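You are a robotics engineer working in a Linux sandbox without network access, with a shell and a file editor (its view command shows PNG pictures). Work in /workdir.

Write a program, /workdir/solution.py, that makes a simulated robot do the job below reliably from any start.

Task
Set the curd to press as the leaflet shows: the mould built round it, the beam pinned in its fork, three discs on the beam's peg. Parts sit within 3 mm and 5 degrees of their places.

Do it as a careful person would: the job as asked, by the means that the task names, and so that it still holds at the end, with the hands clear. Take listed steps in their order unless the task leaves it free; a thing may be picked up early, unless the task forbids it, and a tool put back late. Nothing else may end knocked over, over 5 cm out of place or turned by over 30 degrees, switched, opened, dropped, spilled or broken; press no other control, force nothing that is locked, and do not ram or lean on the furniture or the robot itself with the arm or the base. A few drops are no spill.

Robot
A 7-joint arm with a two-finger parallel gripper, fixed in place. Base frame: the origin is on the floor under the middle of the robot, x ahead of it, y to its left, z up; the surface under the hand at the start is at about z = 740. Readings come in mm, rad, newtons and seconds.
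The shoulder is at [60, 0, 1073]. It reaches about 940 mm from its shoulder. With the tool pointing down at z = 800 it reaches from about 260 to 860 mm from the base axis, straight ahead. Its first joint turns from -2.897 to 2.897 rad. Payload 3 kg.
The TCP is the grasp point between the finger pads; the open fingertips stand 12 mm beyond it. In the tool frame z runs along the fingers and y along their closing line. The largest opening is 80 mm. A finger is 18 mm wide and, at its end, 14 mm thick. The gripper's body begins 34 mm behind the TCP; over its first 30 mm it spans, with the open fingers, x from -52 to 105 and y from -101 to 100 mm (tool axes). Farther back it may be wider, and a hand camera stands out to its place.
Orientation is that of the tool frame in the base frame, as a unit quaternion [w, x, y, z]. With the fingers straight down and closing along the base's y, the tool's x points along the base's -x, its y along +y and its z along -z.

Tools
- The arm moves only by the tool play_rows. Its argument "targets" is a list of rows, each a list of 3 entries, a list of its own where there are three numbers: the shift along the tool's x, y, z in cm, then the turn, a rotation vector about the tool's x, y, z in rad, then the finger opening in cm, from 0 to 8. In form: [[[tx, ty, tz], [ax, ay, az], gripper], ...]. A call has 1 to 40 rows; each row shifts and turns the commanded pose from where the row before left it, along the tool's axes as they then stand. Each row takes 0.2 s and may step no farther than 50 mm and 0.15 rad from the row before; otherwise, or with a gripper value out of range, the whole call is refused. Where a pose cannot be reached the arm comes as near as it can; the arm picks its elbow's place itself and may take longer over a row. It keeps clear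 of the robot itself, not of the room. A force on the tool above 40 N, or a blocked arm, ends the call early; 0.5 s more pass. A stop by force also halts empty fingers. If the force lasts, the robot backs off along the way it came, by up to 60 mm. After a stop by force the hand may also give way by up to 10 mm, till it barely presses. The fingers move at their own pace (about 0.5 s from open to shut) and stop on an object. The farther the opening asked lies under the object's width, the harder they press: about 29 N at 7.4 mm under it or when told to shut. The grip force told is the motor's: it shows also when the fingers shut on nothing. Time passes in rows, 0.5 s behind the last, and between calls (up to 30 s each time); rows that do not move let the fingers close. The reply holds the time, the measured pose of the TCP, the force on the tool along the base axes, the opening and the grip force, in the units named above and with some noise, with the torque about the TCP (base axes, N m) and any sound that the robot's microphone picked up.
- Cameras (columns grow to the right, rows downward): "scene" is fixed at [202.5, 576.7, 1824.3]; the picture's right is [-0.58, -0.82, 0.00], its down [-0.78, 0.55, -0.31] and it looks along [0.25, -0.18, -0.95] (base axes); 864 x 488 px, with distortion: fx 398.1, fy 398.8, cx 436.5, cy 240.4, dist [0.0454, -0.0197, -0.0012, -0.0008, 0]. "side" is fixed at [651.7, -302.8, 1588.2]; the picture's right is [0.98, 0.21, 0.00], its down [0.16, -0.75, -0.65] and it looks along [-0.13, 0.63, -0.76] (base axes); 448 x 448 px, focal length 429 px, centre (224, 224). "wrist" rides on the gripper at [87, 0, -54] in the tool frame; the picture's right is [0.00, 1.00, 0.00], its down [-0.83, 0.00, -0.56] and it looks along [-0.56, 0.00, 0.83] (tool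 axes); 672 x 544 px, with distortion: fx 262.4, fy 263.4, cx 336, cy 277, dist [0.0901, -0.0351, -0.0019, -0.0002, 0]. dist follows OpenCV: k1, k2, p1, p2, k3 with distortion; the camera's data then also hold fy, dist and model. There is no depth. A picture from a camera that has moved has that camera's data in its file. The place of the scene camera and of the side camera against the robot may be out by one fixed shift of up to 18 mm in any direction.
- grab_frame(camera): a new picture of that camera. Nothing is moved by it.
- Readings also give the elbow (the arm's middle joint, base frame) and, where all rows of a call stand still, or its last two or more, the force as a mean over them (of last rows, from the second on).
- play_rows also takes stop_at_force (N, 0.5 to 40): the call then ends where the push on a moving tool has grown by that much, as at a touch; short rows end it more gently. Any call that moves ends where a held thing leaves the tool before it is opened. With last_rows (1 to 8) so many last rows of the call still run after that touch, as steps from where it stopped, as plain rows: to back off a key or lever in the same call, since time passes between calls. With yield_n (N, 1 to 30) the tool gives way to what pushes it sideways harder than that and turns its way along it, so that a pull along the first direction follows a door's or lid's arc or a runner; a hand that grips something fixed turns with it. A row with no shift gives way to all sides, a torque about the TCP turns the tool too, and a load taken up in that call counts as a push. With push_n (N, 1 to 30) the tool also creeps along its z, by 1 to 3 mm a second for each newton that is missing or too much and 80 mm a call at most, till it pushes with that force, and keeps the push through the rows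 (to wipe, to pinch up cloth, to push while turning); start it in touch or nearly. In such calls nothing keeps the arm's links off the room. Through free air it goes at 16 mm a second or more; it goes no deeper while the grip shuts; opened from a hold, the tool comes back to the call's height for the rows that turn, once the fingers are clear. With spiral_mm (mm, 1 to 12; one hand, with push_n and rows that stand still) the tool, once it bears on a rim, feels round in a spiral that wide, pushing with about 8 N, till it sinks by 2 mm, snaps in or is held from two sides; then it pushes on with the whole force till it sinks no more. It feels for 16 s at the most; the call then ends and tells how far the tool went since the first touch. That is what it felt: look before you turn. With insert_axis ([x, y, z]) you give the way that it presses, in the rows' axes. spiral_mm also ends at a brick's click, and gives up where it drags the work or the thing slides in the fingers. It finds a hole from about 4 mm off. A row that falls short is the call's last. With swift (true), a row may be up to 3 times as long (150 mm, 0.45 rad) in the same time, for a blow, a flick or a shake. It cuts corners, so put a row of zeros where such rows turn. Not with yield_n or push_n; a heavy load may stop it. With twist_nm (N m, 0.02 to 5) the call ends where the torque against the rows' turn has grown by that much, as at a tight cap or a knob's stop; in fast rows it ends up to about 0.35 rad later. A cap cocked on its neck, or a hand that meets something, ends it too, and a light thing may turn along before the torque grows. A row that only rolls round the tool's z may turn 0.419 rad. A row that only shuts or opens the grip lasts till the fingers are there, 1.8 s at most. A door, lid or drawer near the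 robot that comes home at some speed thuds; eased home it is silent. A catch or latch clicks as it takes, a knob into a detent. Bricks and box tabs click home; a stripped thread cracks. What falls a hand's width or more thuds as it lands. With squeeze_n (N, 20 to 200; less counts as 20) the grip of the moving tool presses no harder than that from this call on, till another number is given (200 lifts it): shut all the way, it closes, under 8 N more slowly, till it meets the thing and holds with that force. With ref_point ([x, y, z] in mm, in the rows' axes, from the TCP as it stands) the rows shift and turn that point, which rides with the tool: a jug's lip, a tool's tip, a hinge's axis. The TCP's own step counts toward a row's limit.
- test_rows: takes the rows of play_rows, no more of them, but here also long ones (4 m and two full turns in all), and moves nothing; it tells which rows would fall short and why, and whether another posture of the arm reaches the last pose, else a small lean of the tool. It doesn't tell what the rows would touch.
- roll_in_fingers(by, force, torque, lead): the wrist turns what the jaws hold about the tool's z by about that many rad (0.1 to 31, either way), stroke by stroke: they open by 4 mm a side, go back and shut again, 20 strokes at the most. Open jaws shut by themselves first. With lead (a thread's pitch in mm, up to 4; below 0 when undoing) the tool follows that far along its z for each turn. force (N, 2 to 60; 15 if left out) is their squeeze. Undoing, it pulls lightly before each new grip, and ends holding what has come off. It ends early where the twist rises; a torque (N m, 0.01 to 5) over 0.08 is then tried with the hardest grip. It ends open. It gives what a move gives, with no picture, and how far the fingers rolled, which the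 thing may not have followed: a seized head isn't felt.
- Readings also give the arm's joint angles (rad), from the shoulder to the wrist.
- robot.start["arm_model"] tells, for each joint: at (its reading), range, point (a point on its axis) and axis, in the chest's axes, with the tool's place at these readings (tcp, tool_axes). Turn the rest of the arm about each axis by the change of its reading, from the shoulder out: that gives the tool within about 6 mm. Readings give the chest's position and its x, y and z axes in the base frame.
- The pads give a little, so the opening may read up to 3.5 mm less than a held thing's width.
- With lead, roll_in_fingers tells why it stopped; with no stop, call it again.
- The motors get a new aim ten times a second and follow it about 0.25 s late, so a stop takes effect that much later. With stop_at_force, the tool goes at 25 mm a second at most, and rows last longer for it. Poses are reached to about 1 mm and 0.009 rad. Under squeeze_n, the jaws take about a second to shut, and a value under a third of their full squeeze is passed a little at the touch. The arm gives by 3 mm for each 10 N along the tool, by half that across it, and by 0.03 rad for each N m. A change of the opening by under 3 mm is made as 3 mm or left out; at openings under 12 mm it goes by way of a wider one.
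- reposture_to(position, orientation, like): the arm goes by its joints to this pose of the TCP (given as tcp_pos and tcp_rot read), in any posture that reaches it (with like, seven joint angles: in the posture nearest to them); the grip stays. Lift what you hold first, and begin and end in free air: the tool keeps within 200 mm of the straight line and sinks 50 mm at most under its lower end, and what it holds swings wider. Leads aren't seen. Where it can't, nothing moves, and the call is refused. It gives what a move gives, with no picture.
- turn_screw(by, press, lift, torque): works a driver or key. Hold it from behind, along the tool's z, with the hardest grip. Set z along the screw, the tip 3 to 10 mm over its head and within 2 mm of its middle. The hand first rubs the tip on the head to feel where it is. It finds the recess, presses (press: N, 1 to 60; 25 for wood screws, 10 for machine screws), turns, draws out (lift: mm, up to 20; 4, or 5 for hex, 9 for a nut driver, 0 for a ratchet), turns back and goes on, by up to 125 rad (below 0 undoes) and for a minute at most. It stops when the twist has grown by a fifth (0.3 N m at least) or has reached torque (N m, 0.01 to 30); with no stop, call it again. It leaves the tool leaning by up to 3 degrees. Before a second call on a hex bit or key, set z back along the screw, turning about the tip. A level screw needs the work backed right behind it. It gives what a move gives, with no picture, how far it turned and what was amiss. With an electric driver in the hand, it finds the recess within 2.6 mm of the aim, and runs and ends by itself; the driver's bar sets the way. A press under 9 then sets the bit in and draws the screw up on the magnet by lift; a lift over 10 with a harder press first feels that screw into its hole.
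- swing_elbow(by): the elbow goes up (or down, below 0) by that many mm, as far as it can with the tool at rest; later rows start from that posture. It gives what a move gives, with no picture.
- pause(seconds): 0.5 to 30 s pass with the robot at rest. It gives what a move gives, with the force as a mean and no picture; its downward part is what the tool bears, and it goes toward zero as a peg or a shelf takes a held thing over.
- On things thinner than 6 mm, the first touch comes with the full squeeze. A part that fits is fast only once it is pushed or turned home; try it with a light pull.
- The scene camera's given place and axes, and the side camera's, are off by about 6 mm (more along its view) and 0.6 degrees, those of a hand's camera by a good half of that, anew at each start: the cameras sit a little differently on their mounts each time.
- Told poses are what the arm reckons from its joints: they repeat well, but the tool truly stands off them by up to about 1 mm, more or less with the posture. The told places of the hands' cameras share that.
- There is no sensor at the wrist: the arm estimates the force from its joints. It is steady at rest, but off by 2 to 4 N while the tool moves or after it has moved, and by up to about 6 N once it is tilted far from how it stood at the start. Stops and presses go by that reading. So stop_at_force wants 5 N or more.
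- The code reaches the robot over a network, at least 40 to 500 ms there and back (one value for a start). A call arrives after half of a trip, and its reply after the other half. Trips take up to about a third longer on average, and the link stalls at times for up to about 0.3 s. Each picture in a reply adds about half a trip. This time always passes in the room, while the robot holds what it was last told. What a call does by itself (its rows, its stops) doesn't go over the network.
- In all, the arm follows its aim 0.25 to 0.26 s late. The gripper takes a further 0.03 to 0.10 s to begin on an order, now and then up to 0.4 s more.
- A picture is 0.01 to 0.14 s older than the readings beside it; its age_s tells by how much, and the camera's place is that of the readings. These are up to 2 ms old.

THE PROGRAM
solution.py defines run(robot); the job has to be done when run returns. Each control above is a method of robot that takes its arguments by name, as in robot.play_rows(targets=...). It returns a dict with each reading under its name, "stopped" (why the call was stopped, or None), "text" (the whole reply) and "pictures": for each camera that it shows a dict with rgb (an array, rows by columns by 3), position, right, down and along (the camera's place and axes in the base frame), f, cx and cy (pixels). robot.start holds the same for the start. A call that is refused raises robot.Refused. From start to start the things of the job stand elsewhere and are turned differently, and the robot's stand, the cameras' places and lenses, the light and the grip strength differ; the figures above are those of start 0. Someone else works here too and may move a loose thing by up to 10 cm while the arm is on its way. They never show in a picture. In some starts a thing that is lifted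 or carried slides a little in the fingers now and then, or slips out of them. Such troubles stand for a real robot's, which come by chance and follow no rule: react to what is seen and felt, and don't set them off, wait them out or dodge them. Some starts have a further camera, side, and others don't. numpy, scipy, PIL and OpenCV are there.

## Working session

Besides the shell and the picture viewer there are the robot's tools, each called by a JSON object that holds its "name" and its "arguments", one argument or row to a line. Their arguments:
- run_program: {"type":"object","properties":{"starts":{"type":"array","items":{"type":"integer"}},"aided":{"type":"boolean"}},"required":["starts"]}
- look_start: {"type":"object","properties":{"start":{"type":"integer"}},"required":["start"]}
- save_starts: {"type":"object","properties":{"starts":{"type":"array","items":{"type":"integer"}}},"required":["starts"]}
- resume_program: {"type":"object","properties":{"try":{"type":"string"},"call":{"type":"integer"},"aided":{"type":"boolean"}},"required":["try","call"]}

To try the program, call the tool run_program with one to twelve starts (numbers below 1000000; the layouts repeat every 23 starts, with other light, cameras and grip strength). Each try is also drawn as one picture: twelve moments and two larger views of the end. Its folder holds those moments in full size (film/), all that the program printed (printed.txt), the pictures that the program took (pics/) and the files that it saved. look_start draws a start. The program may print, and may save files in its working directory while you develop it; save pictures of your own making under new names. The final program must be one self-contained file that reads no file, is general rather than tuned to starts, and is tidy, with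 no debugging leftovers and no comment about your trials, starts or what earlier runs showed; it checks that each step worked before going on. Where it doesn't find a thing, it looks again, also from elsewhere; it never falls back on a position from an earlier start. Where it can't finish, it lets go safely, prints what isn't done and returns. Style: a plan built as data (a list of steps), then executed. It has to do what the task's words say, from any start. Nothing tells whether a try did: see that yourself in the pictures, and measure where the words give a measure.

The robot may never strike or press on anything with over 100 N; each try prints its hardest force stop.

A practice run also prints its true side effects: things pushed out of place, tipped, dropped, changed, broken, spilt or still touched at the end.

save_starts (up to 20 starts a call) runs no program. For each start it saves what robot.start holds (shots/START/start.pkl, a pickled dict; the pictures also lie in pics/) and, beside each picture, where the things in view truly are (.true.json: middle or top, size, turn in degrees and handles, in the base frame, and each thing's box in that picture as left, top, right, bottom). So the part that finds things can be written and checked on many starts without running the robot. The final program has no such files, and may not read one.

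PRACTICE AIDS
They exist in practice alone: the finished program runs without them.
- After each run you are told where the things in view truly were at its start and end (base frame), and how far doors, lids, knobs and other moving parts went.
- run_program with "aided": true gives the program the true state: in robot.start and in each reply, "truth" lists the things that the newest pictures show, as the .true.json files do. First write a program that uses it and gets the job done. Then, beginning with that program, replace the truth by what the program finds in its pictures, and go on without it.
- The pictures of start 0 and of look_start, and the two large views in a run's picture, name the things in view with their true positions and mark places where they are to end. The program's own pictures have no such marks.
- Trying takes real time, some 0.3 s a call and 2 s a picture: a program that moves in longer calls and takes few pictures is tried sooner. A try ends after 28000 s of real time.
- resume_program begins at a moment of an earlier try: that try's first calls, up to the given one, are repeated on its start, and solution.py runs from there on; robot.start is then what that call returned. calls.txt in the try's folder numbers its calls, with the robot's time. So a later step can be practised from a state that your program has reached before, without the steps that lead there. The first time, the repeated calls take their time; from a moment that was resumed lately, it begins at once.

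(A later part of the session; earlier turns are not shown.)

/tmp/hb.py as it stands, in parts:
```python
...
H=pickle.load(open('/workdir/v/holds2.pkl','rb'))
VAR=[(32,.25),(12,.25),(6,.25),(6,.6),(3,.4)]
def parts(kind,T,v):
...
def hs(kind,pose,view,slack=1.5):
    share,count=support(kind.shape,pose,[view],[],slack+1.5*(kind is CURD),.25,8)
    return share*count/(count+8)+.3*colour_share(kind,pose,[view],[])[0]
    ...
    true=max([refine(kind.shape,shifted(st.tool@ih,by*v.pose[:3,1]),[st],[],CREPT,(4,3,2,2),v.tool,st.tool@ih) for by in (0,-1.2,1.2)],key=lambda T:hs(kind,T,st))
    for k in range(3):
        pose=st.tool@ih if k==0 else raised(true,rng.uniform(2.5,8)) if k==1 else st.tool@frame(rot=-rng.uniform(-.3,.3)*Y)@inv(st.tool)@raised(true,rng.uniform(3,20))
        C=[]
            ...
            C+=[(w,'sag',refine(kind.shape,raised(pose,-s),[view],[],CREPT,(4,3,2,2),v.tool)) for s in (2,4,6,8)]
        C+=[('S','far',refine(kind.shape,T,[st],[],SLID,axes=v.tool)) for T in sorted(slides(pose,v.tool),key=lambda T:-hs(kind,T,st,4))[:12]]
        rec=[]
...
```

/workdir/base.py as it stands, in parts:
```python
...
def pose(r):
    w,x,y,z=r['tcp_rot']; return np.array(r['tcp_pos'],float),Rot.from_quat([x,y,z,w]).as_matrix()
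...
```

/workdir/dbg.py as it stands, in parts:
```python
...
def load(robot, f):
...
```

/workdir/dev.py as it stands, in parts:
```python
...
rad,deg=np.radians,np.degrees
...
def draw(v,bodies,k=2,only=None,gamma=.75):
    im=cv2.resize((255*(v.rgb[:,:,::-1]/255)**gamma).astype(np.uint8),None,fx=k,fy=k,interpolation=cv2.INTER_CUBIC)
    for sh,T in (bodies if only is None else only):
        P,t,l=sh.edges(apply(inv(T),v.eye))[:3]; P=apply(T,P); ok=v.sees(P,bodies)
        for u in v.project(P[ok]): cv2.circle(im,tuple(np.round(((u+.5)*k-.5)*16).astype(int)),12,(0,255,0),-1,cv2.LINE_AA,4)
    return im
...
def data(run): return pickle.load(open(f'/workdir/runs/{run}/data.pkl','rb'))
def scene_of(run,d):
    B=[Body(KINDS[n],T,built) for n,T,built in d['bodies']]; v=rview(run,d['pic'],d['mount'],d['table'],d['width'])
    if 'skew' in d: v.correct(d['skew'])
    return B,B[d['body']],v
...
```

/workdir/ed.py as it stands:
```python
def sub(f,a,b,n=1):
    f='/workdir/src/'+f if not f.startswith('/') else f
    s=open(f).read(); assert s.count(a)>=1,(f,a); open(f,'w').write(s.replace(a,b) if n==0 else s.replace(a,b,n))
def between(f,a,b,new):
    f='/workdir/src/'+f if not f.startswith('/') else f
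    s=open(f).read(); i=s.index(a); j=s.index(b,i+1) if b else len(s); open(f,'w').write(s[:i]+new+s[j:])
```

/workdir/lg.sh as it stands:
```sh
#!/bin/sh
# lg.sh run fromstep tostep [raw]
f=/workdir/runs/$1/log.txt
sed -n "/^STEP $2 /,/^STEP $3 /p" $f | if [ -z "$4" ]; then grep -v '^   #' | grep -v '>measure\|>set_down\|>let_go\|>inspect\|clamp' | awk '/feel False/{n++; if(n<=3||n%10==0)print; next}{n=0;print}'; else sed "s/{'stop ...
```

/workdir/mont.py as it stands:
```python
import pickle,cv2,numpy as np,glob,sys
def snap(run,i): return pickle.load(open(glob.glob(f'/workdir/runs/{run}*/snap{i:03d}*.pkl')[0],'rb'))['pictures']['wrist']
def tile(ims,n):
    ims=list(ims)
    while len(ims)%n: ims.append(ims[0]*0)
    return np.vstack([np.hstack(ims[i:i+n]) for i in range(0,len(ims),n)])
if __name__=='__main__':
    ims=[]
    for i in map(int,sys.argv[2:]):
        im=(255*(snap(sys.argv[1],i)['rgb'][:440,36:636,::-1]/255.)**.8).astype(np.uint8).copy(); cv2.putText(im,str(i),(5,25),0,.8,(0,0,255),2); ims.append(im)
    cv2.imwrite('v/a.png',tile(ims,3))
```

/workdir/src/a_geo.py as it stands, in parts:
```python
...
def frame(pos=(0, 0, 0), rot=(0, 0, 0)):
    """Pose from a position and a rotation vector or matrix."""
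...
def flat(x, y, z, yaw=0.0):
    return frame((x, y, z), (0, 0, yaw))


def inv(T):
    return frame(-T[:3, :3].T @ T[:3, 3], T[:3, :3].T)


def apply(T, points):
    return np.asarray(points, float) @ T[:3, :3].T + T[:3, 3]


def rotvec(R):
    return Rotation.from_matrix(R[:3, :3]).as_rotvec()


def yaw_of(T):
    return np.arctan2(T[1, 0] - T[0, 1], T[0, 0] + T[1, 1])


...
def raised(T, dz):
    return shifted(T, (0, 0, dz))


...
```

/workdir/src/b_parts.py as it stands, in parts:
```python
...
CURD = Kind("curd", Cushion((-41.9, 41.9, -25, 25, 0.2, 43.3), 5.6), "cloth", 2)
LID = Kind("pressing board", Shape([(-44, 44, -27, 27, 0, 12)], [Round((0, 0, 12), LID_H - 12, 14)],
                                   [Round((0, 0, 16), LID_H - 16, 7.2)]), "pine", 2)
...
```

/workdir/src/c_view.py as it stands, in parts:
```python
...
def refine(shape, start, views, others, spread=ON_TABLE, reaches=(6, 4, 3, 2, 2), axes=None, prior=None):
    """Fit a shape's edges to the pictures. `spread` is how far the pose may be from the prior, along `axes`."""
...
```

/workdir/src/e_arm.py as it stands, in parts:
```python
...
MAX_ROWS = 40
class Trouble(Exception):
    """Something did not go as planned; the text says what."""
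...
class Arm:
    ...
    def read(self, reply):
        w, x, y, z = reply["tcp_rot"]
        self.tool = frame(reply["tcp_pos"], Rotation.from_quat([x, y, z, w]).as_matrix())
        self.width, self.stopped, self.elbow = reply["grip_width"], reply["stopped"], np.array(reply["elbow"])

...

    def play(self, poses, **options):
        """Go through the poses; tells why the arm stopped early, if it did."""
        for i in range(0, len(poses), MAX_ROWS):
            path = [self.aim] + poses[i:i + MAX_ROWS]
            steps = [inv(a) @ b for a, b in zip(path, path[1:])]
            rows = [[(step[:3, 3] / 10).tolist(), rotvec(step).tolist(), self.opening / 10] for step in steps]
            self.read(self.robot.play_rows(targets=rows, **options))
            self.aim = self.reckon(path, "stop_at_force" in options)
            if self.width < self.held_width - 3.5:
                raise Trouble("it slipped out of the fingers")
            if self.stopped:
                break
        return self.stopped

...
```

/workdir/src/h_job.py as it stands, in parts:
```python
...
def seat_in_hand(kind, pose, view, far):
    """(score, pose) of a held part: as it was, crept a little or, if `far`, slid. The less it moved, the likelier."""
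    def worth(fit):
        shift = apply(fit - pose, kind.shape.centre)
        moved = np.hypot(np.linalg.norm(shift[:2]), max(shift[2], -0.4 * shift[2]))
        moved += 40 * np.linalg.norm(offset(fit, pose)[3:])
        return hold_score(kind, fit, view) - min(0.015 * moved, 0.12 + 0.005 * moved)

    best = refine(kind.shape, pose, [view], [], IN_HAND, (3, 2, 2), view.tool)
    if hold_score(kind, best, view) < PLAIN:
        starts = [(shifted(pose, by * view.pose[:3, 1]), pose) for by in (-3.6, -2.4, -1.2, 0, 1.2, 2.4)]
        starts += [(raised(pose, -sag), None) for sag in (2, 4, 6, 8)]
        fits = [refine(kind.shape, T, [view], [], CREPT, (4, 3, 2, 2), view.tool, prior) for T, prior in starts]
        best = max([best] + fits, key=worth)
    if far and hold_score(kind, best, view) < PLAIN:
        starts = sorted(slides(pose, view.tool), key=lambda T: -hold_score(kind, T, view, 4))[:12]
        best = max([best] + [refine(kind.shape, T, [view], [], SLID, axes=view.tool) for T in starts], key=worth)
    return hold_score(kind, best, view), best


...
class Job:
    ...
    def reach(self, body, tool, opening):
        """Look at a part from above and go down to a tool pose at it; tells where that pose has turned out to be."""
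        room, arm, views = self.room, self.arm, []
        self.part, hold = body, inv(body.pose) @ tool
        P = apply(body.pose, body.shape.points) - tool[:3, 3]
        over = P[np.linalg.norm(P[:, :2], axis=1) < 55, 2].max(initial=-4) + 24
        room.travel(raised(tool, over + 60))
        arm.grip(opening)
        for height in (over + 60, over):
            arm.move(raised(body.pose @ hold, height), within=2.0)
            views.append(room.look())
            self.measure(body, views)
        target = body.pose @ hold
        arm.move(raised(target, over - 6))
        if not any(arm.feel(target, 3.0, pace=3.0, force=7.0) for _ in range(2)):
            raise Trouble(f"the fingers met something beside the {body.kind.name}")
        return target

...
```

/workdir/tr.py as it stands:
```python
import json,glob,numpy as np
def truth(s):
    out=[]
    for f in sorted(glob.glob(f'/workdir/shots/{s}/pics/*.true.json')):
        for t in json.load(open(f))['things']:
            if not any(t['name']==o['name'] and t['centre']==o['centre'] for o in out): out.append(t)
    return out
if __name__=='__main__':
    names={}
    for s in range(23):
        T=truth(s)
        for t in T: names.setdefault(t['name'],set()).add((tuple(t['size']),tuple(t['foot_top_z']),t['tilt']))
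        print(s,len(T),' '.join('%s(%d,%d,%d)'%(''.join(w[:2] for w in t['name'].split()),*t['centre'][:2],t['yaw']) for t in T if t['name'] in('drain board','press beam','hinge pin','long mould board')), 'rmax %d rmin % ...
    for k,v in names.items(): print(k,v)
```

```bash
cd /workdir; cat > /tmp/v.py <<'E'
from dev import *
run='024_start44'; D=[d for d in data(run) if d['what']=='hand' and d['step']==7]; ims=[]
for k in (0,2,3,8,-4,-3,-2,-1):
    d=D[k]; B,b,v=scene_of(run,d); T=d['truth']; t=[t for t in T if t['name']=='pressing board']
    print(k,deg(yaw_of(b.pose)).round(1),b.pose[:3,3].round(1),t and (t[0]['yaw'],t[0]['centre'],t[0]['tilt']))
    ims.append(draw(v,[b],2)[400:880,420:920])
cv2.imwrite('v/a.png',tile(ims,4))
E
rm -f v/a.png; ./py /tmp/v.py; W=200 ./lg.sh 024_start44 7 8 raw | sed -n 8,34p
```

```text
0 72.1 [698.3 297.5 833.9] (72.0, [698.0, 298.0, 849.0], 0)
2 134.9 [392.3 565.5 925.2] (130.0, [393.0, 568.0, 940.0], 8)
3 134.8 [392.6 563.7 884.1] (130.0, [393.0, 567.0, 900.0], 8)
8 134.8 [392.8 565.  883.1] (121.0, [393.0, 569.0, 900.0], 8)
-4 105.7 [694.3 349.8 833.9] (106.0, [694.0, 350.0, 849.0], 0)
-3 134.9 [395.1 568.5 904.8] (139.0, [393.0, 568.0, 919.0], 8)
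-2 134.9 [395.3 568.4 924.6] (139.0, [393.0, 568.0, 939.0], 7)
-1 135.0 [395.1 567.2 884.6] (139.0, [393.0, 568.0, 900.0], 7)
    TRUTH clamp disc [951.0, 32.0, 749.0] -45.0 0
 >measure pressing board 
 <measure [698.1 297.9 739.8 yaw 72.0 tilt 0.0] ev 0.90
   #284 t615 play 5  -> [697.8 298.4 794.1] F[ 0.6 -0.2  0.2] w38.2 g0 
   #285 picture 84
 >measure pressing board 
 <measure [698.2 297.7 739.7 yaw 71.9 tilt 0.0] ev 0.83
   #286 t616 play 2  -> [698.6 297.6 787.8] F[-0.9  0.4  1.4] w38.2 g0 
   #287 t619 play 8 S7 -> [698.8 297.5 767.4] F[ 1.4 -0.9  2.8] w38.2 g0 
   #288 t620 play 3 {'squeeze_n': 200} -> [698.7 297.5 767.4] F[ 1.2 -0.6  2.5] w28.2 g41 
   #289 t622 play 6  -> [698.2 297.6 787. ] F[ 0.8 -1.4 -1.9] w28.2 g40 
 >set_down   
   #290 t625 play 9  -> [698.5 297.8 861.9] F[-1.6 -0.6  1. ] w28.2 g41 
   #291 t626 swin 0 {'by': 200} -> [698.5 297.8 861.9] F[-1.4 -0.4  1. ] w28.2 g40 {'out of reach, approached as far as the arm can': 'row 1'}
   #292 picture 85
    TRUTH pressing board [698.0, 298.0, 849.0] 72.0 0
 check_hand True 1.03 still 1.03 change (-0.1 0.1 0.2 | -0.0 0.0 0.0) skew@tool (0.0 0.0 0.0 | 0.0 0.0 0.0)
   #293 t631 play 20  -> [393.3 569.6 932.4] F[ 0.4 -3.5  0.7] w28.2 g41 
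   #294 picture 86
    TRUTH pressing board [393.0, 568.0, 920.0] 130.0 8
 check_hand False 0.55 still 0.67 change (-0.0 0.0 0.1 | -0.0 -0.0 0.0) skew@tool (0.0 0.0 0.0 | 0.0 0.0 0.0)
   #295 t635 play 3  -> [393.2 569.6 952.9] F[-0.7 -0.5 -1.4] w28.2 g41 
   #296 picture 87
    TRUTH pressing board [393.0, 568.0, 940.0] 130.0 8
 check_hand True 0.69 still 0.69 change (-0.3 -0.0 0.9 | -0.0 -0.0 0.0) skew@tool (0.0 0.0 0.0 | 0.0 0.0 0.0)
   #297 t640 play 5  -> [393.8 569.4 913. ] F[-1.3  0.1  1.7] w28.2 g41 
   #298 picture 88
```

View /workdir/v/a.png

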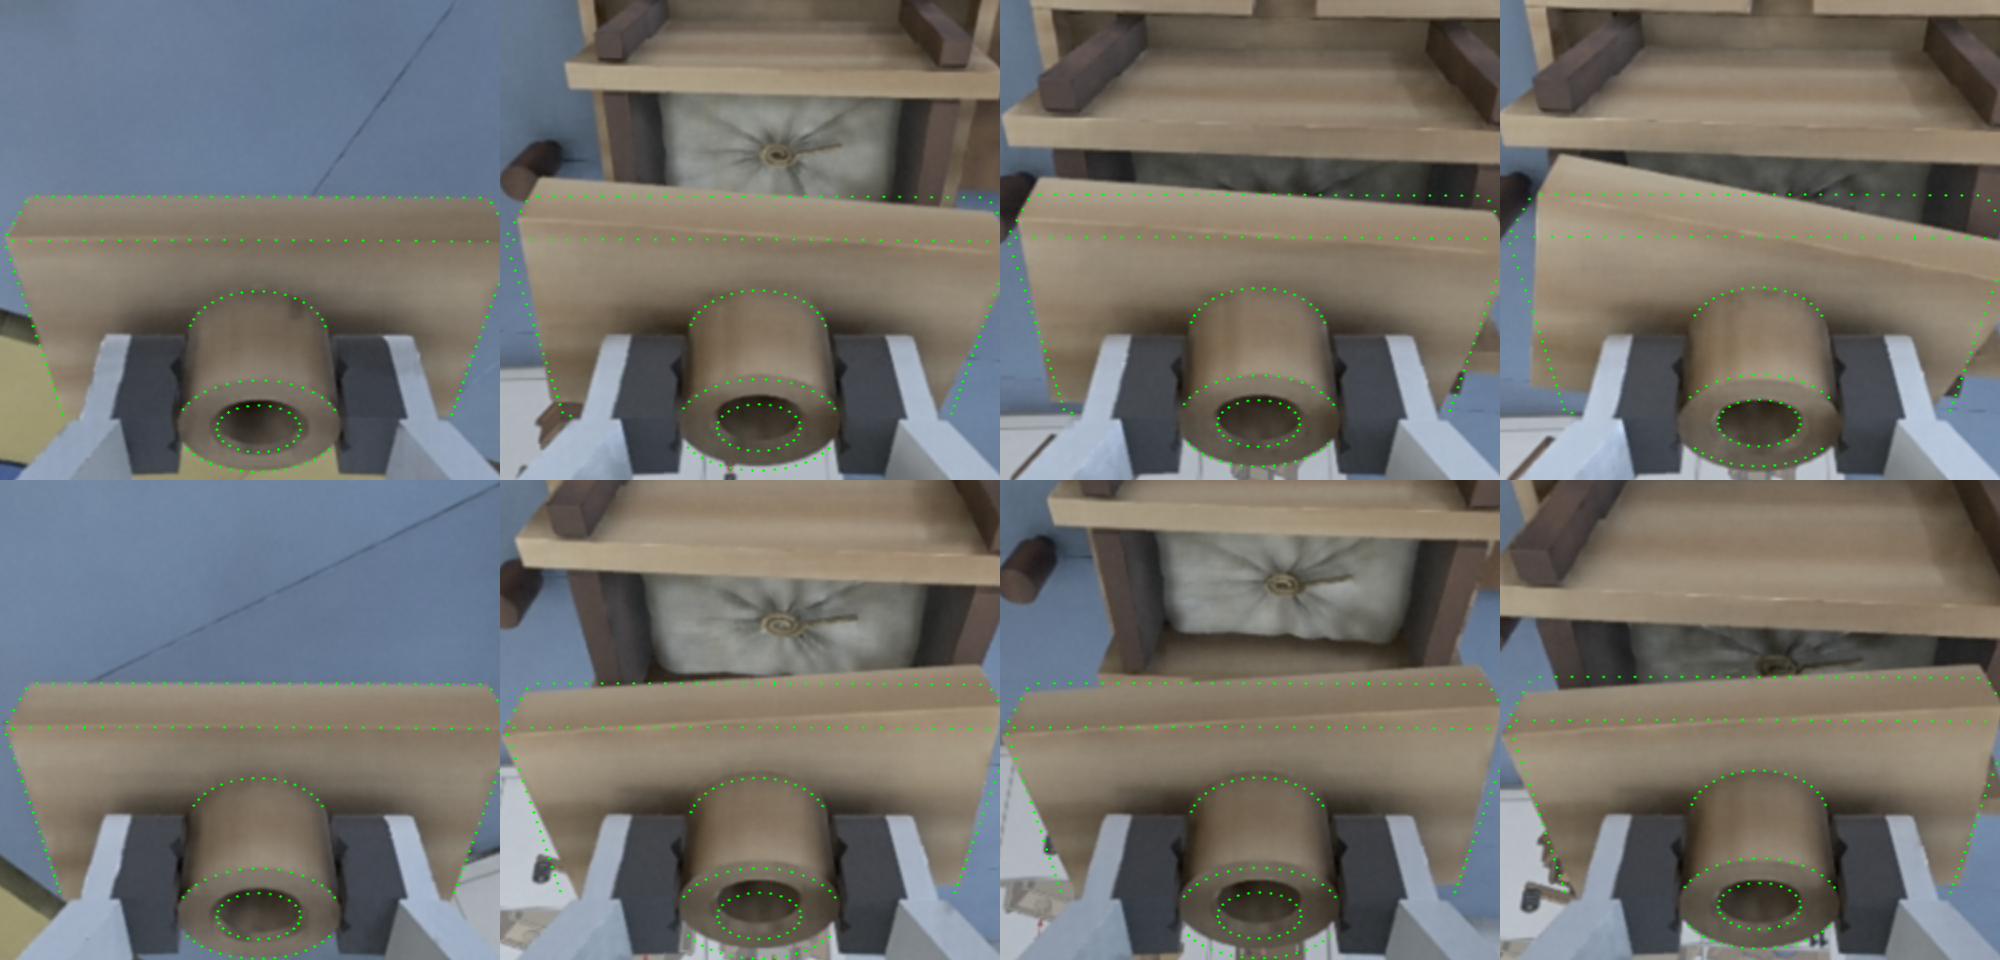

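```bash
cd /workdir; cat > /tmp/e.py <<'E'
from ed import *
sub('h_job.py','''        best = max([best] + fits, key=worth)
''','''        if kind is LID:
            starts = [pose @ flat(0, 0, -sag, spin) for sag in (0, 3, 6) for spin in np.arange(-0.36, 0.37, 0.06)]
            fits += [refine(kind.shape, T, [view], [], SPUN, (4, 3, 2, 2), pose) for T in starts]
        best = max([best] + fits, key=worth)
''')
sub('h_job.py','''SLID = ''','''SPUN = (0.7, 0.7, 1.5, 0.004, 0.004, 0.1)
SLID = ''')
sub('h_job.py','''    """(score, pose) of a held part: as it was, crept a little or, if `far`, slid. The less it moved, the likelier."""''','''    """(score, pose) of a held part: as it was, crept a little, spun about its round handle or, if `far`, slid.
    The less it has moved, the likelier that is."""''')
E
PYTHONPATH=. python3 /tmp/e.py; cat > /tmp/v.py <<'E'
from dev import *
run='024_start44'; D=[d for d in data(run) if d['what']=='hand' and d['step']==7]; ims=[]
for k in range(len(D)):
    d=D[k]; B,b,v=scene_of(run,d); T=d['truth']; t=[t for t in T if t['name']=='pressing board']; t0=time.time()
    s,P=seat_in_hand(LID,b.pose,v,False)
    print(k,'%.2f'%s,deg(yaw_of(P)).round(1),apply(P,(0,0,15)).round(1),t and (t[0]['yaw'],t[0]['centre'],t[0]['tilt']),'%.1f'%(time.time()-t0))
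E
./py /tmp/v.py; W=170 ./lg.sh 024_start31 4 5 | head -40;  W=170 ./lg.sh 024_start41 4 5 | head -40
```

```text
0 1.04 72.0 [698.3 297.5 848.8] (72.0, [698.0, 298.0, 849.0], 0) 0.0
1 1.13 130.1 [392.6 567.4 918.8] (130.0, [393.0, 568.0, 920.0], 8) 0.3
2 1.12 129.6 [392.8 567.4 939.3] (130.0, [393.0, 568.0, 940.0], 8) 0.3
3 1.11 130.0 [392.9 565.6 899. ] (130.0, [393.0, 567.0, 900.0], 8) 0.3
4 1.13 127.7 [393.  564.9 899.3] (128.0, [393.0, 567.0, 900.0], 7) 0.3
5 1.13 127.8 [392.4 566.9 914.7] (128.0, [393.0, 569.0, 916.0], 8) 0.3
6 1.13 121.2 [392.7 565.6 900.7] (121.0, [393.0, 567.0, 901.0], 8) 0.3
7 1.14 121.2 [392.4 565.8 914.2] (121.0, [393.0, 568.0, 915.0], 8) 0.3
8 1.13 121.1 [393.1 566.8 898.9] (121.0, [393.0, 569.0, 900.0], 8) 0.3
9 0.99 120.8 [396.1 570.4 935.6] (120.0, [396.0, 570.0, 937.0], 0) 0.3
10 0.96 120.8 [396.4 570.1 955.4] (120.0, [396.0, 570.0, 957.0], 0) 0.3
11 1.10 105.4 [694.1 351.5 850.3] (106.0, [694.0, 351.0, 851.0], 0) 0.3
12 1.14 105.7 [693.3 351.6 771.5] (106.0, [693.0, 351.0, 772.0], 0) 0.3
13 1.09 105.7 [694.4 349.9 848.8] (106.0, [694.0, 350.0, 849.0], 0) 0.0
14 1.13 139.2 [393.2 568.1 917.6] (139.0, [393.0, 568.0, 919.0], 8) 0.3
15 1.14 139.9 [393.5 567.8 937.4] (139.0, [393.0, 568.0, 939.0], 7) 0.3
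16 1.14 139.5 [393.2 566.7 899.3] (139.0, [393.0, 568.0, 900.0], 7) 0.3
STEP 4 curd between the boards after call 171
 direct cost 0.1 grip [ 0.    0.   29.21] lean -8 open 60.0
 >take curd 
 <measure [-67.0 738.8 740.5 yaw 89.6 tilt 0.2] ev 0.93
 <measure [-67.0 738.8 740.5 yaw 89.6 tilt 0.2] ev 0.92
 check_hand True 0.99 still 0.99 change (0.0 0.0 0.0 | 0.0 -0.0 0.0) skew@tool (0.0 0.0 0.0 | 0.0 0.0 0.0)
    TRUTH curd bundle [428.0, 465.0, 923.0] 135.0 0
 check_hand True 1.07 still 1.07 change (0.1 -0.0 0.0 | 0.0 -0.0 -0.0) skew@tool (0.0 0.0 0.0 | 0.0 0.0 0.0)
    TRUTH curd bundle [427.0, 463.0, 901.0] 135.0 0
 check_hand True 1.06 still 1.06 change (-0.0 -0.0 -0.1 | 0.0 -0.0 0.0) skew@tool (-0.1 -0.9 -0.3 | 0.2 -0.0 -0.0)
    TRUTH curd bundle [427.0, 464.0, 916.0] 136.0 0
 check_hand True 1.07 still 1.07 change (0.0 0.0 -0.0 | 0.0 -0.0 0.0) skew@tool (-0.0 -1.0 -0.6 | 0.2 0.0 -0.0)
  feel True part [-2.8 0.0 68.7 yaw 179.7 tilt 0.1]
    TRUTH curd bundle [426.0, 466.0, 831.0] 135.0 0
  judge curd False True ev 0.90 miss (-2.1 1.7 0.2 | 0.2 -0.4 -0.2) views 3
  judge curd False True ev 0.92 miss (-2.3 1.6 0.2 | -0.1 -0.1 -0.2) views 5
 <inspect built False
 direct cost 0.2 grip [ 0.  0. 28.] lean 0 open 60.0
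 >take curd 
 <measure [425.2 466.3 808.7 yaw 135.2 tilt 0.1] ev 0.89
 <measure [425.1 466.3 808.8 yaw 135.3 tilt 0.1] ev 0.86
    TRUTH curd bundle [426.0, 466.0, 911.0] 135.0 0
 check_hand True 1.02 still 1.02 change (0.1 0.0 -0.0 | 0.0 -0.0 0.0) skew@tool (0.0 0.0 0.0 | 0.0 0.0 0.0)
    TRUTH curd bundle [428.0, 463.0, 921.0] 135.0 0
 check_hand True 1.05 still 1.05 change (0.1 0.0 -0.0 | 0.0 -0.0 -0.0) skew@tool (0.0 0.0 0.0 | 0.0 0.0 0.0)
 check_hand True 1.07 still 1.07 change (0.1 0.0 -0.0 | 0.0 -0.0 0.0) skew@tool (-0.1 -0.7 -0.3 | 0.1 0.0 -0.0)
  feel True part [-0.3 0.5 68.6 yaw -179.9 tilt 0.2]
    TRUTH curd bundle [428.0, 464.0, 831.0] 135.0 0
  judge curd False True ev 0.88 miss (0.4 -0.1 0.1 | 0.4 -0.4 -0.4) views 3
 <inspect built True
STEP 5 long board onto the far slots after call 235
STEP 4 curd between the boards after call 262
 direct cost 0.7 grip [ 0.    0.   36.21] lean 8 open 60.0
 >take curd 
 <measure [580.8 365.0 740.0 yaw 10.9 tilt 0.0] ev 0.94
 <measure [580.9 365.0 740.0 yaw 11.0 tilt 0.0] ev 0.90
    TRUTH curd bundle [581.0, 365.0, 857.0] 11.0 0
 check_hand True 1.05 still 1.05 change (0.1 -0.0 0.1 | -0.0 -0.0 -0.0) skew@tool (0.0 0.0 0.0 | 0.0 0.0 0.0)
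    TRUTH curd bundle [463.0, 499.0, 920.0] 135.0 0
 check_hand True 1.04 still 1.04 change (0.1 0.0 0.0 | 0.0 -0.0 -0.0) skew@tool (0.0 0.0 0.0 | 0.0 0.0 0.0)
    TRUTH curd bundle [463.0, 499.0, 901.0] 135.0 0
 check_hand True 1.06 still 1.06 change (0.1 0.0 0.0 | 0.0 -0.0 -0.0) skew@tool (-1.5 -0.0 -0.2 | 0.0 -0.2 -0.1)
  feel True part [2.5 -0.2 69.0 yaw 180.0 tilt 0.2]
    TRUTH curd bundle [466.0, 497.0, 831.0] 135.0 0
  judge curd False True ev 0.90 miss (2.2 -1.6 -0.1 | 0.3 -0.3 -0.1) views 3
  judge curd False True ev 0.90 miss (1.7 -1.8 0.0 | -0.2 0.4 -0.1) views 5
 <inspect built False
 direct cost 0.2 grip [ 0.  0. 28.] lean -0 open 60.0
 >take curd 
 <measure [465.0 496.2 808.4 yaw 135.0 tilt 0.5] ev 0.94
 <measure [464.8 496.5 808.5 yaw 135.2 tilt 0.5] ev 0.91
    TRUTH curd bundle [465.0, 496.0, 911.0] 135.0 0
 check_hand True 1.07 still 1.07 change (0.1 0.0 -0.1 | 0.0 -0.0 0.0) skew@tool (0.0 0.0 0.0 | 0.0 0.0 0.0)
 check_hand True 1.06 still 1.06 change (0.1 0.0 -0.1 | 0.0 -0.0 0.0) skew@tool (0.0 0.0 0.0 | 0.0 0.0 0.0)
 check_hand True 1.08 still 1.08 change (0.0 0.0 -0.1 | 0.0 -0.0 0.0) skew@tool (-1.1 -0.2 -0.2 | 0.1 -0.1 -0.1)
  feel True part [-0.1 0.2 68.6 yaw -179.8 tilt 0.3]
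    TRUTH curd bundle [464.0, 498.0, 831.0] 135.0 0
  judge curd False True ev 0.89 miss (1.1 0.1 -0.1 | 0.3 -0.3 -0.2) views 3
 <inspect built True
STEP 5 long board onto the far slots after call 326
```

```bash
cd /workdir; W=200 ./lg.sh 024_start41 4 5 raw | sed -n 18,42p;  W=200 ./lg.sh 024_start31 4 5 raw | sed -n 22,44p
```

```text
   #273 t617 play 6  -> [581.  364.1 795.7] F[ 0.4  1.4 -2.3] w51.1 g21 
 >set_down   
   #274 t620 play 9  -> [580.7 364.7 871.2] F[-1.4 -0.3 -2.2] w51.1 g20 
   #275 picture 69
    TRUTH curd bundle [581.0, 365.0, 857.0] 11.0 0
 check_hand True 1.05 still 1.05 change (0.1 -0.0 0.1 | -0.0 -0.0 -0.0) skew@tool (0.0 0.0 0.0 | 0.0 0.0 0.0)
   #276 t626 play 26  -> [463.1 498.6 933.8] F[ 0.6 -1.7 -1.5] w51.0 g20 
   #277 picture 70
    TRUTH curd bundle [463.0, 499.0, 920.0] 135.0 0
 check_hand True 1.04 still 1.04 change (0.1 0.0 0.0 | 0.0 -0.0 -0.0) skew@tool (0.0 0.0 0.0 | 0.0 0.0 0.0)
   #278 t628 play 3  -> [463.6 498.5 914.2] F[ 0.3  0.7 -1.5] w51.0 g20 
   #279 picture 71
    TRUTH curd bundle [463.0, 499.0, 901.0] 135.0 0
 check_hand True 1.06 still 1.06 change (0.1 0.0 0.0 | 0.0 -0.0 -0.0) skew@tool (-1.5 -0.0 -0.2 | 0.0 -0.2 -0.1)
   #280 t630 play 2  -> [465.1 498.  908.2] F[-0.8 -0.6 -2. ] w51.0 g20 
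   #281 t631 play 2  -> [464.2 498.  908.8] F[ 1.1  0.9 -1.4] w51.0 g20 
   #282 t632 play 2  -> [464.2 498.  908.7] F[ 1.2  1.  -1.6] w51.0 g20 
   #283 t633 play 2  -> [464.1 498.2 908.2] F[ 0.2  0.3 -1. ] w51.0 g20 
   #284 t642 play 40 S6 -> [465.4 497.4 868.6] F[-0.6  0.4 -3.3] w51.0 g20 
   #285 t647 play 28 S6 -> [465.8 496.4 845. ] F[-0.3  0.4 -1.5] w51.0 g20 stop 25: F 
  feel True part [2.5 -0.2 69.0 yaw 180.0 tilt 0.2]
 >let_go
   #286 t649 play 3  -> [465.7 496.4 845. ] F[-0.2  0.6 -0.4] w61.9 g0 
   #287 t651 play 8  -> [465.8 496.5 889.9] F[-0.9  0.6  1.3] w61.9 g0 
   #288 t653 play 3  -> [465.8 496.5 889.8] F[-1.1  0.6  1.3] w80.0 g0 
 check_hand True 0.99 still 0.99 change (0.0 0.0 0.0 | 0.0 -0.0 0.0) skew@tool (0.0 0.0 0.0 | 0.0 0.0 0.0)
   #185 t436 play 32  -> [427.9 465.  929.6] F[-1.2 -0.4  0.6] w51.0 g17 
   #186 picture 55
    TRUTH curd bundle [428.0, 465.0, 923.0] 135.0 0
 check_hand True 1.07 still 1.07 change (0.1 -0.0 0.0 | 0.0 -0.0 -0.0) skew@tool (0.0 0.0 0.0 | 0.0 0.0 0.0)
   #187 t438 play 4  -> [427.2 463.2 907.6] F[-0.8  0.6  0.5] w51.0 g17 
   #188 picture 56
    TRUTH curd bundle [427.0, 463.0, 901.0] 135.0 0
 check_hand True 1.06 still 1.06 change (-0.0 -0.0 -0.1 | 0.0 -0.0 0.0) skew@tool (-0.1 -0.9 -0.3 | 0.2 -0.0 -0.0)
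   #189 t439 play 3  -> [427.2 464.6 923.2] F[-0.6 -0.7 -3.1] w51.0 g17 
   #190 picture 57
    TRUTH curd bundle [427.0, 464.0, 916.0] 136.0 0
 check_hand True 1.07 still 1.07 change (0.0 0.0 -0.0 | 0.0 -0.0 0.0) skew@tool (-0.0 -1.0 -0.6 | 0.2 0.0 -0.0)
   #191 t441 play 3  -> [427.3 464.8 902.2] F[-1.   0.3 -1.9] w51.0 g17 
   #192 t450 play 40 S6 -> [426.1 466.1 861.8] F[-1.6  0.  -0.1] w51.0 g16 
   #193 t455 play 28 S6 -> [425.5 466.3 838.5] F[-1.7 -0.6  0.8] w51.0 g17 stop 26: F 
  feel True part [-2.8 0.0 68.7 yaw 179.7 tilt 0.1]
 >let_go
   #194 t457 play 3  -> [425.5 466.3 838.5] F[-1.6 -0.7  2.5] w61.9 g0 
   #195 t459 play 8  -> [425.6 466.7 883.8] F[ 0.2 -0.7 -0.3] w61.9 g0 
   #196 t460 play 3  -> [425.6 466.7 883.8] F[ 0.2 -0.7 -0.3] w80.1 g0 
 >inspect  curd
   #197 picture 58
```

```bash
cd /workdir; sed -n 283,286p runs/024_start41/calls.txt | cut -c1-600; ls runs/024_start41; grep -n "round" src/*.py | grep -v "Round\|kind.round\|round_\|around\|rounding\|rounds" | cut -c1-160
```

```text
283 632.8 s play_rows
284 641.6 s play_rows
285 647.3 s play_rows
286 648.8 s play_rows
calls.txt
data.pkl
film
film.png
log.txt
pics
printed.txt
solution.py
state-1.pkl
state0.pkl
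state1.pkl
state10.pkl
state11.pkl
state12.pkl
state13.pkl
state2.pkl
state3.pkl
state4.pkl
state5.pkl
state6.pkl
state7.pkl
state8.pkl
state9.pkl
src/a_geo.py:92:            a = np.linspace(0, 2 * np.pi, int(np.clip(round(radius / 2) * 6, 24, 72)), endpoint=False)
src/a_geo.py:147:                n = max(2, int(round((hi[k] - lo[k]) / self.spacing)))
src/a_geo.py:189:    """A box with rounded edges, which shows nothing but its outline."""
src/b_parts.py:19:        self.round, self.symmetry = symmetry is None, symmetry or 1
src/d_find.py:121:        heights, counts = np.unique(tops[tops > TABLE_Z + 4].round(), return_counts=True)
src/d_find.py:125:        """(score, pose) of a part that may have come to lie anyhow round a point, also on other things."""
src/d_find.py:179:    """The pose, and the poses round it in its own plane."""
src/f_plan.py:184:            tip = apply(axes, FINGERTIPS * np.sign(-axes[2, :3].round(3)))
src/g_room.py:180:        """Look for a thing round the place where it was, and then all over the table; tells whether it is found."""
src/h_job.py:15:        """Where to try after a touch: the same spot, as the force reading is rough, and then round it."""
src/h_job.py:106:    """(score, pose) of a held part: as it was, crept a little, spun about its round handle or, if `far`, slid.
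```

```bash
cd /workdir; cat > solution.py <<'E'
import numpy as np
from scipy.spatial.transform import Rotation
def run(robot):
    def pose(r):
        w,x,y,z=r['tcp_rot']; return np.array(r['tcp_pos']),Rotation.from_quat([x,y,z,w])
    r=robot.play_rows(targets=[[[0,0,2],[0,0,0],8]]*5+[[[0,0,0],[0,0,0],8]])
    for t,a,o in [((.014,.004,.1),(0,0,0),{}),((-.014,-.004,-.1),(0,0,0),{}),((.014,.004,.1),(0,0,0),dict(stop_at_force=8)),((-.014,-.004,-.1),(0,0,0),dict(stop_at_force=8)),
                  ((.0414,.0304,0),(0,0,0),{}),((0,0,0),(.0004,.0014,.004),{}),((0,0,0),(-.0004,-.0014,-.004),{}),((0,0,0),(.00004,.00014,.0104),{})]:
        p,R=pose(r)
        r=robot.play_rows(targets=[[list(t),list(a),8]]*39+[[[0,0,0],[0,0,0],8]],**o); q,Q=pose(r)
        print(np.round(np.array(t)*390,2),np.round(np.array(a)*39,4),o,'->',R.inv().apply(q-p).round(2),(R.inv()*Q).as_rotvec().round(4),r['stopped'])
    print(r['text'][:700])
E
```

```text
(no output)
```

{"name": "run_program", "arguments": {
  "starts": [0]
}}

```text
start 0: the program ran to its end; ended at 72 s after 9 calls; force stops 0; side effects: none; picture: runs/025_start0/film.png
truly, at the start (base frame, mm): whey beaker middle [741.0, 32.0, 762.0], turned 118.0 degrees; drain board middle [441.0, 723.0, 752.0], turned -19.0 degrees; short mould board middle [319.0, 559.0, 779.0], turned 43.0 degrees; short mould board middle [293.0, 587.0, 779.0], turned 43.0 degrees; curd bundle middle [640.0, 294.0, 762.0], turned -175.0 degrees; long mould board middle [267.0, 614.0, 776.0], turned 43.0 degrees; long mould board middle [241.0, 642.0, 776.0], turned 43.0 degrees; pressing board middle [832.0, 282.0, 755.0], turned -144.0 degrees; pressing peg middle [634.0, 533.0, 761.0], turned 151.0 degrees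; press beam middle [389.0, 357.0, 774.0], turned -52.0 degrees; hinge pin middle [757.0, 185.0, 762.0], turned -28.0 degrees; iron disc middle [731.0, 367.0, 746.0], turned -48.0 degrees; iron disc middle [614.0, 125.0, 746.0], turned -11.0 degrees; iron disc middle [551.0, 204.0, 746.0], turned 179.0 degrees
truly, at the end (base frame, mm): whey beaker middle [741.0, 32.0, 762.0], turned 118.0 degrees; drain board middle [441.0, 723.0, 752.0], turned -19.0 degrees; short mould board middle [319.0, 559.0, 779.0], turned 43.0 degrees; short mould board middle [293.0, 587.0, 779.0], turned 43.0 degrees; curd bundle middle [640.0, 294.0, 762.0], turned -175.0 degrees; long mould board middle [267.0, 614.0, 776.0], turned 43.0 degrees; long mould board middle [241.0, 642.0, 776.0], turned 43.0 degrees; pressing board middle [832.0, 282.0, 755.0], turned -144.0 degrees; pressing peg middle [634.0, 533.0, 761.0], turned 151.0 degrees; press beam middle [389.0, 357.0, 774.0], turned -52.0 degrees; hinge pin middle [757.0, 185.0, 762.0], turned -28.0 degrees; iron disc middle [731.0, 367.0, 746.0], turned -48.0 degrees; iron disc middle [614.0, 125.0, 746.0], turned -11.0 degrees; iron disc middle [551.0, 204.0, 746.0], turned 179.0 degrees; pin rest middle [729.0, 198.0, 752.0], turned -28.0 degrees
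[ 5.46  1.56 39.  ] [0 0 0] {} -> [ 3.9  -0.19 39.3 ] [0. 0. 0.] None
[ -5.46  -1.56 -39.  ] [0 0 0] {} -> [ -3.8   -0.61 -38.7 ] [0. 0. 0.] None
[ 5.46  1.56 39.  ] [0 0 0] {'stop_at_force': 8} -> [ 3.6   0.61 38.9 ] [0. 0. 0.] None
[ -5.46  -1.56 -39.  ] [0 0 0] {'stop_at_force': 8} -> [ -3.2   -0.11 -39.4 ] [0. 0. 0.] None
[16.15 11.86  0.  ] [0 0 0] {} -> [14.88 11.23 -0.3 ] [0. 0. 0.] None
[0 0 0] [0.0156 0.0546 0.156 ] {} -> [0.6 0.9 0.4] [0.018  0.0541 0.1521] None
[0 0 0] [-0.0156 -0.0546 -0.156 ] {} -> [-0.4  -0.54  0.29] [-0.0157 -0.0502 -0.1521] None
[0 0 0] [0.0016 0.0055 0.4056] {} -> [0.1 0.1 0. ] [-0.0008  0.0005  0.409 ] None
t: 71.8
tcp_pos: [513.2, 187.8, 1077.3]
tcp_rot: [-0.002, 0.202, 0.979, -0.001]
force: [1.2, 2.1, 0.6]
moment: [-0.14, -0.12, 0.04]
grip_width: 80.0
grasp_force: 0.1
joint angles: [0.307, -0.173, 0.08, 2.248, 0.017, 1.068, 0.787]
elbow: [84.0, 15.0, 1398.1]
joints allow a turn about the tool's z of: [1.222, -4.538]
chest position: [-0.2, -0.1, 1073.0]
chest axes: [[1.0, 0.0, 0.0], [0.0, 1.0, 0.0], [0.0, 0.0, 1.0]]
```

```bash
cd /workdir; cat > /tmp/e.py <<'E'
from ed import *
between('e_arm.py','''    def play(self, poses, **options):''','''            self.read(self.robot.play_rows''','''    def play(self, poses, **options):
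        """Go through the poses; tells why the arm stopped early, if it did.
        Rows count in tenths of a mm, so each makes up for what the one before was rounded by."""
        for i in range(0, len(poses), MAX_ROWS):
            path, rows = [self.aim], []
            for pose in poses[i:i + MAX_ROWS]:
                step = inv(path[-1]) @ pose
                shift, turn = step[:3, 3].round(1), rotvec(step).round(4)
                path.append(path[-1] @ frame(shift, turn))
                rows.append([(shift / 10).tolist(), turn.tolist(), self.opening / 10])
''')
sub('h_job.py','for _ in range(2)):\n            raise Trouble(f"the fingers met','for _ in range(3)):\n            raise Trouble(f"the fingers met')
E
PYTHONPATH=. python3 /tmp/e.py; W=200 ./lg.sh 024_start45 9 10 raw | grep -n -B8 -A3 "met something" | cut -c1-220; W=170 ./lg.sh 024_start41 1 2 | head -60
```

```text
124- <measure [486.4 475.1 912.5 yaw -44.9 tilt 0.0] ev 0.96
125-   #454 t979 play 5  -> [426.3 535.4 958.1] F[ 0.8 -1.4  0.3] w25.6 g0 
126-   #455 picture 129
127- >measure beam 
128- <measure [486.3 475.6 912.5 yaw -44.9 tilt 0.0] ev 0.87
129-   #456 t980 play 2  -> [425.9 535.6 951.9] F[ 2.2 -1.2  0.2] w25.6 g0 
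130-   #457 t982 play 8 S7 -> [426.9 536.2 936.9] F[ 1.  -1.1  1.2] w25.6 g0 stop 8: F 
131-   #458 t984 play 3 S7 -> [427.3 536.2 936.5] F[ 1.2 -0.7 -0.2] w25.6 g0 stop 3: F 
132: TROUBLE the fingers met something beside the beam
133- >recover
134-   #459 t985 play 3  -> [426.  535.5 936.5] F[ 1.  -1.8 -0.4] w25.6 g0 
135-   #460 t987 play 6  -> [426.  535.2 966.9] F[ 0.7 -1.   0.7] w25.6 g0 
STEP 1 drain board onto the plinth after call 78
 direct cost 2.7 grip [  0.  -68.   20.5] lean -0 open 36.0
 >take drain board 
 <measure [328.9 765.7 740.2 yaw -51.8 tilt 0.1] ev 0.93
    TRUTH drain board [361.0, 814.0, 752.0] -52.0 0
 TROUBLE the drain board is not where it was
 >recover
 >find drain board  
 >fallen drain board 
 <fallen 0.89 [370.2 821.1 740.2 yaw -51.5 tilt 0.5]
 <find True [370.2 821.1 740.2 yaw -51.5 tilt 0.5]
 direct cost 6.5 grip [-26.   -52.    27.95] lean -15 open 31.3
 >detour drain board 
 <detour drain board none None
 >take drain board 
 <measure [370.5 820.8 740.3 yaw -51.7 tilt 0.4] ev 0.93
 <measure [370.4 820.7 740.3 yaw -51.7 tilt 0.2] ev 0.92
    TRUTH drain board [358.0, 812.0, 854.0] -51.0 10
 check_hand False 0.85 still 0.85 change (2.0 -0.1 0.9 | -0.1 0.1 0.1) skew@tool (0.0 0.0 0.0 | 0.0 0.0 0.0)
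    TRUTH drain board [357.0, 812.0, 874.0] -51.0 10
 check_hand True 0.86 still 0.84 change (0.2 -0.1 -0.3 | -0.0 0.0 0.0) skew@tool (0.0 0.0 0.0 | 0.0 0.0 0.0)
    TRUTH drain board [455.0, 491.0, 854.0] -45.0 5
 check_hand True 0.91 still 0.91 change (0.1 0.0 -0.2 | -0.0 -0.0 0.0) skew@tool (0.0 0.0 0.0 | 0.0 0.0 0.0)
    TRUTH drain board [454.0, 492.0, 834.0] -45.0 5
 check_hand True 0.99 still 0.97 change (-1.3 0.1 -0.4 | -0.2 0.5 0.0) skew@tool (-0.3 0.3 -0.0 | -0.0 -0.0 -0.0)
    TRUTH drain board [456.0, 491.0, 848.0] -45.0 4
 check_hand True 1.04 still 1.04 change (0.0 0.1 0.0 | -0.1 0.1 0.1) skew@tool (-0.2 0.3 -0.1 | -0.0 0.0 -0.0)
  feel True part [1.4 1.9 67.2 yaw 0.2 tilt 5.6]
  feel True part [0.0 -0.4 67.5 yaw -0.1 tilt 5.9]
  feel False part [-0.6 -0.5 61.2 yaw -0.1 tilt 0.5]
  feel False part [-0.8 -1.3 61.4 yaw 0.0 tilt 1.2]
  feel False part [-1.5 -1.6 63.2 yaw 0.3 tilt 0.4]
  feel False part [0.2 -0.9 63.3 yaw -0.4 tilt 0.2]
  feel False part [-1.7 -1.4 64.7 yaw -0.1 tilt 0.2]
    TRUTH drain board [454.0, 491.0, 848.0] -45.0 3
    TRUTH drain board [456.0, 491.0, 832.0] -45.0 4
 check_hand True 1.23 still 1.24 change (-0.5 0.3 1.8 | -0.1 -2.8 0.0) skew@tool (-0.1 0.5 -0.1 | -0.1 -0.0 -0.0)
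  feel True part [2.8 1.7 67.3 yaw -0.1 tilt 5.9]
  feel True part [-0.5 -0.3 66.7 yaw -0.1 tilt 5.9]
  feel True part [-0.1 -0.5 58.0 yaw -0.1 tilt 0.2]
  feel True part [0.4 0.3 56.1 yaw -0.1 tilt 0.3]
    TRUTH drain board [455.0, 490.0, 808.0] -45.0 0
  judge drain board False True ev 0.96 miss (-0.3 0.0 0.4 | -0.1 -0.1 0.0) views 3
 <inspect built True
STEP 2 short board into the inner groove after call 195
```

```bash
cd /workdir; python3 - <<'E'
s=open('/tmp/hb.py').read()
s=s.replace("VAR=[(32,.25),(12,.25),(6,.25),(6,.6),(3,.4)]","VAR=[(6,.6)]").replace("slack+1.5*(kind is CURD),.25,8)","slack+1.5*(kind is CURD),.6,6)")
s=s.replace("for k in range(3):","for k in range(4):").replace("if k==1 else st.tool@","if k==1 else st.tool@frame(rot=rng.choice((-1,1))*rng.uniform(.03,.12)*Y)@inv(st.tool)@raised(true,rng.uniform(0,4)) if k==3 else st.tool@")
s=s.replace("""        C+=[('S','far'""","""            C+=[(w,'turn',refine(kind.shape,raised(v.tool@frame(rot=a*Y)@inv(v.tool)@pose,-s),[view],[],(1.5,.4,1.5,.004,.03,.004),(4,3,2,2),v.tool)) for s in (0,3) for a in (-.1,-.05,.05,.1)]
        C+=[('S','far'""")
open('/tmp/hb.py','w').write(s)
E
(time (./py /tmp/hb.py 0 > /tmp/o0 2>&1 & ./py /tmp/hb.py 1 > /tmp/o1 2>&1; wait); cat /tmp/o0 /tmp/o1) 2>&1
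```

```text
Still running in the background as job /tmp/bash_jobs.1000/c026718d45cb (pid 10841).
```

```bash
cd /workdir; cat /tmp/o0 /tmp/o1; cat > /tmp/he.py <<'E'
import pickle,numpy as np,collections,itertools
D=pickle.load(open('/tmp/hb0.pkl','rb'))+pickle.load(open('/tmp/hb1.pkl','rb'))
def sc(r): (s,n)=r['s'][0][0]; return s*n/(n+8)+.3*r['s'][1]
def good(name,r): return r['err']<1.6+1.5*(name in('beam','curd')) and r['erot']<2.2+2*(name in('disc','curd'))
TYP={}
for run,step,name,k,rec in D:
    if k==0: TYP.setdefault(name,[]).append(max(sc(r) for r in rec if r['w']=='1' and r['how'] in('hand','crept')))
TYP={n:np.median(v) for n,v in TYP.items()}
def choose(name,rec,near,plain,a,hows,rel):
    def worth(r):
        m=np.hypot(r['aside'],r['sag']*(.4 if r['sag']>0 else 1))+40*r['turn']; return sc(r)-min(a*m,.12+.005*m)
    if rel: plain+=TYP[name]-1.1; near+=TYP[name]-1.1
    for w in '1S':
        best=[r for r in rec if r['w']==w and r['how']=='hand'][0]
        if sc(best)<near: best=max([best]+[r for r in rec if r['w']==w and r['how'] in hows],key=worth)
        if w=='S' and sc(best)<plain: best=max([best]+[r for r in rec if r['how']=='far'],key=worth)
        if sc(best)>=plain: break
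    return best,w
if __name__=='__main__':
    R=[]; print({n:round(v,2) for n,v in TYP.items()})
    for near,plain,a,hows,rel in itertools.product((.95,1.0,1.05,1.1,2),(.95,1.0,1.05),(.015,.025,.035),(('crept','sag'),('crept','sag','turn')),(0,1)):
        res=np.zeros(4,int); st=0
        for run,step,name,k,rec in D:
            b,w=choose(name,rec,near,plain,a,hows,rel); res[k]+=not good(name,b); st+=k==0 and w=='S'
        R.append((int(5*res[0]+res[1]+res[2]/2+res[3]),near,plain,a,len(hows),rel,res.tolist(),st))
    print([r for r in R if r[1:6]==(.95,.95,.015,2,0)])
    for r in sorted(R)[:12]: print(r)
    for r in sorted(r for r in R if not r[5])[:8]: print(r)
E
./py /tmp/he.py
```

```text
{'pressing board': np.float64(1.11), 'drain board': np.float64(1.15), 'beaker': np.float64(1.2), 'short board': np.float64(1.02), 'long board': np.float64(1.11), 'pressing peg': np.float64(0.97), 'hinge pin': np.float64(1.12), 'curd': np.float64(1.1), 'disc': np.float64(1.12), 'beam': np.float64(1.04)}
[(126, 0.95, 0.95, 0.015, 2, 0, [2, 11, 52, 79], 14)]
(102, 0.95, 0.95, 0.035, 3, 0, [2, 18, 44, 52], 12)
(102, 0.95, 1.0, 0.035, 3, 0, [4, 16, 41, 46], 32)
(102, 1.0, 1.0, 0.035, 3, 0, [4, 16, 41, 46], 23)
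(103, 0.95, 0.95, 0.025, 3, 0, [2, 16, 45, 55], 12)
(103, 0.95, 1.05, 0.035, 3, 0, [5, 17, 38, 42], 67)
(103, 1.0, 0.95, 0.035, 3, 0, [3, 18, 44, 48], 12)
(104, 0.95, 0.95, 0.015, 3, 0, [3, 16, 52, 47], 11)
(104, 1.0, 1.05, 0.035, 3, 0, [5, 17, 38, 43], 60)
(106, 0.95, 1.0, 0.025, 3, 0, [5, 16, 42, 44], 32)
(106, 0.95, 1.05, 0.025, 3, 0, [6, 15, 39, 42], 67)
(109, 0.95, 1.0, 0.035, 3, 1, [4, 20, 47, 46], 20)
(109, 1.0, 0.95, 0.015, 3, 0, [5, 16, 52, 42], 11)
(102, 0.95, 0.95, 0.035, 3, 0, [2, 18, 44, 52], 12)
(102, 0.95, 1.0, 0.035, 3, 0, [4, 16, 41, 46], 32)
(102, 1.0, 1.0, 0.035, 3, 0, [4, 16, 41, 46], 23)
(103, 0.95, 0.95, 0.025, 3, 0, [2, 16, 45, 55], 12)
(103, 0.95, 1.05, 0.035, 3, 0, [5, 17, 38, 42], 67)
(103, 1.0, 0.95, 0.035, 3, 0, [3, 18, 44, 48], 12)
(104, 0.95, 0.95, 0.015, 3, 0, [3, 16, 52, 47], 11)
(104, 1.0, 1.05, 0.035, 3, 0, [5, 17, 38, 43], 60)
```

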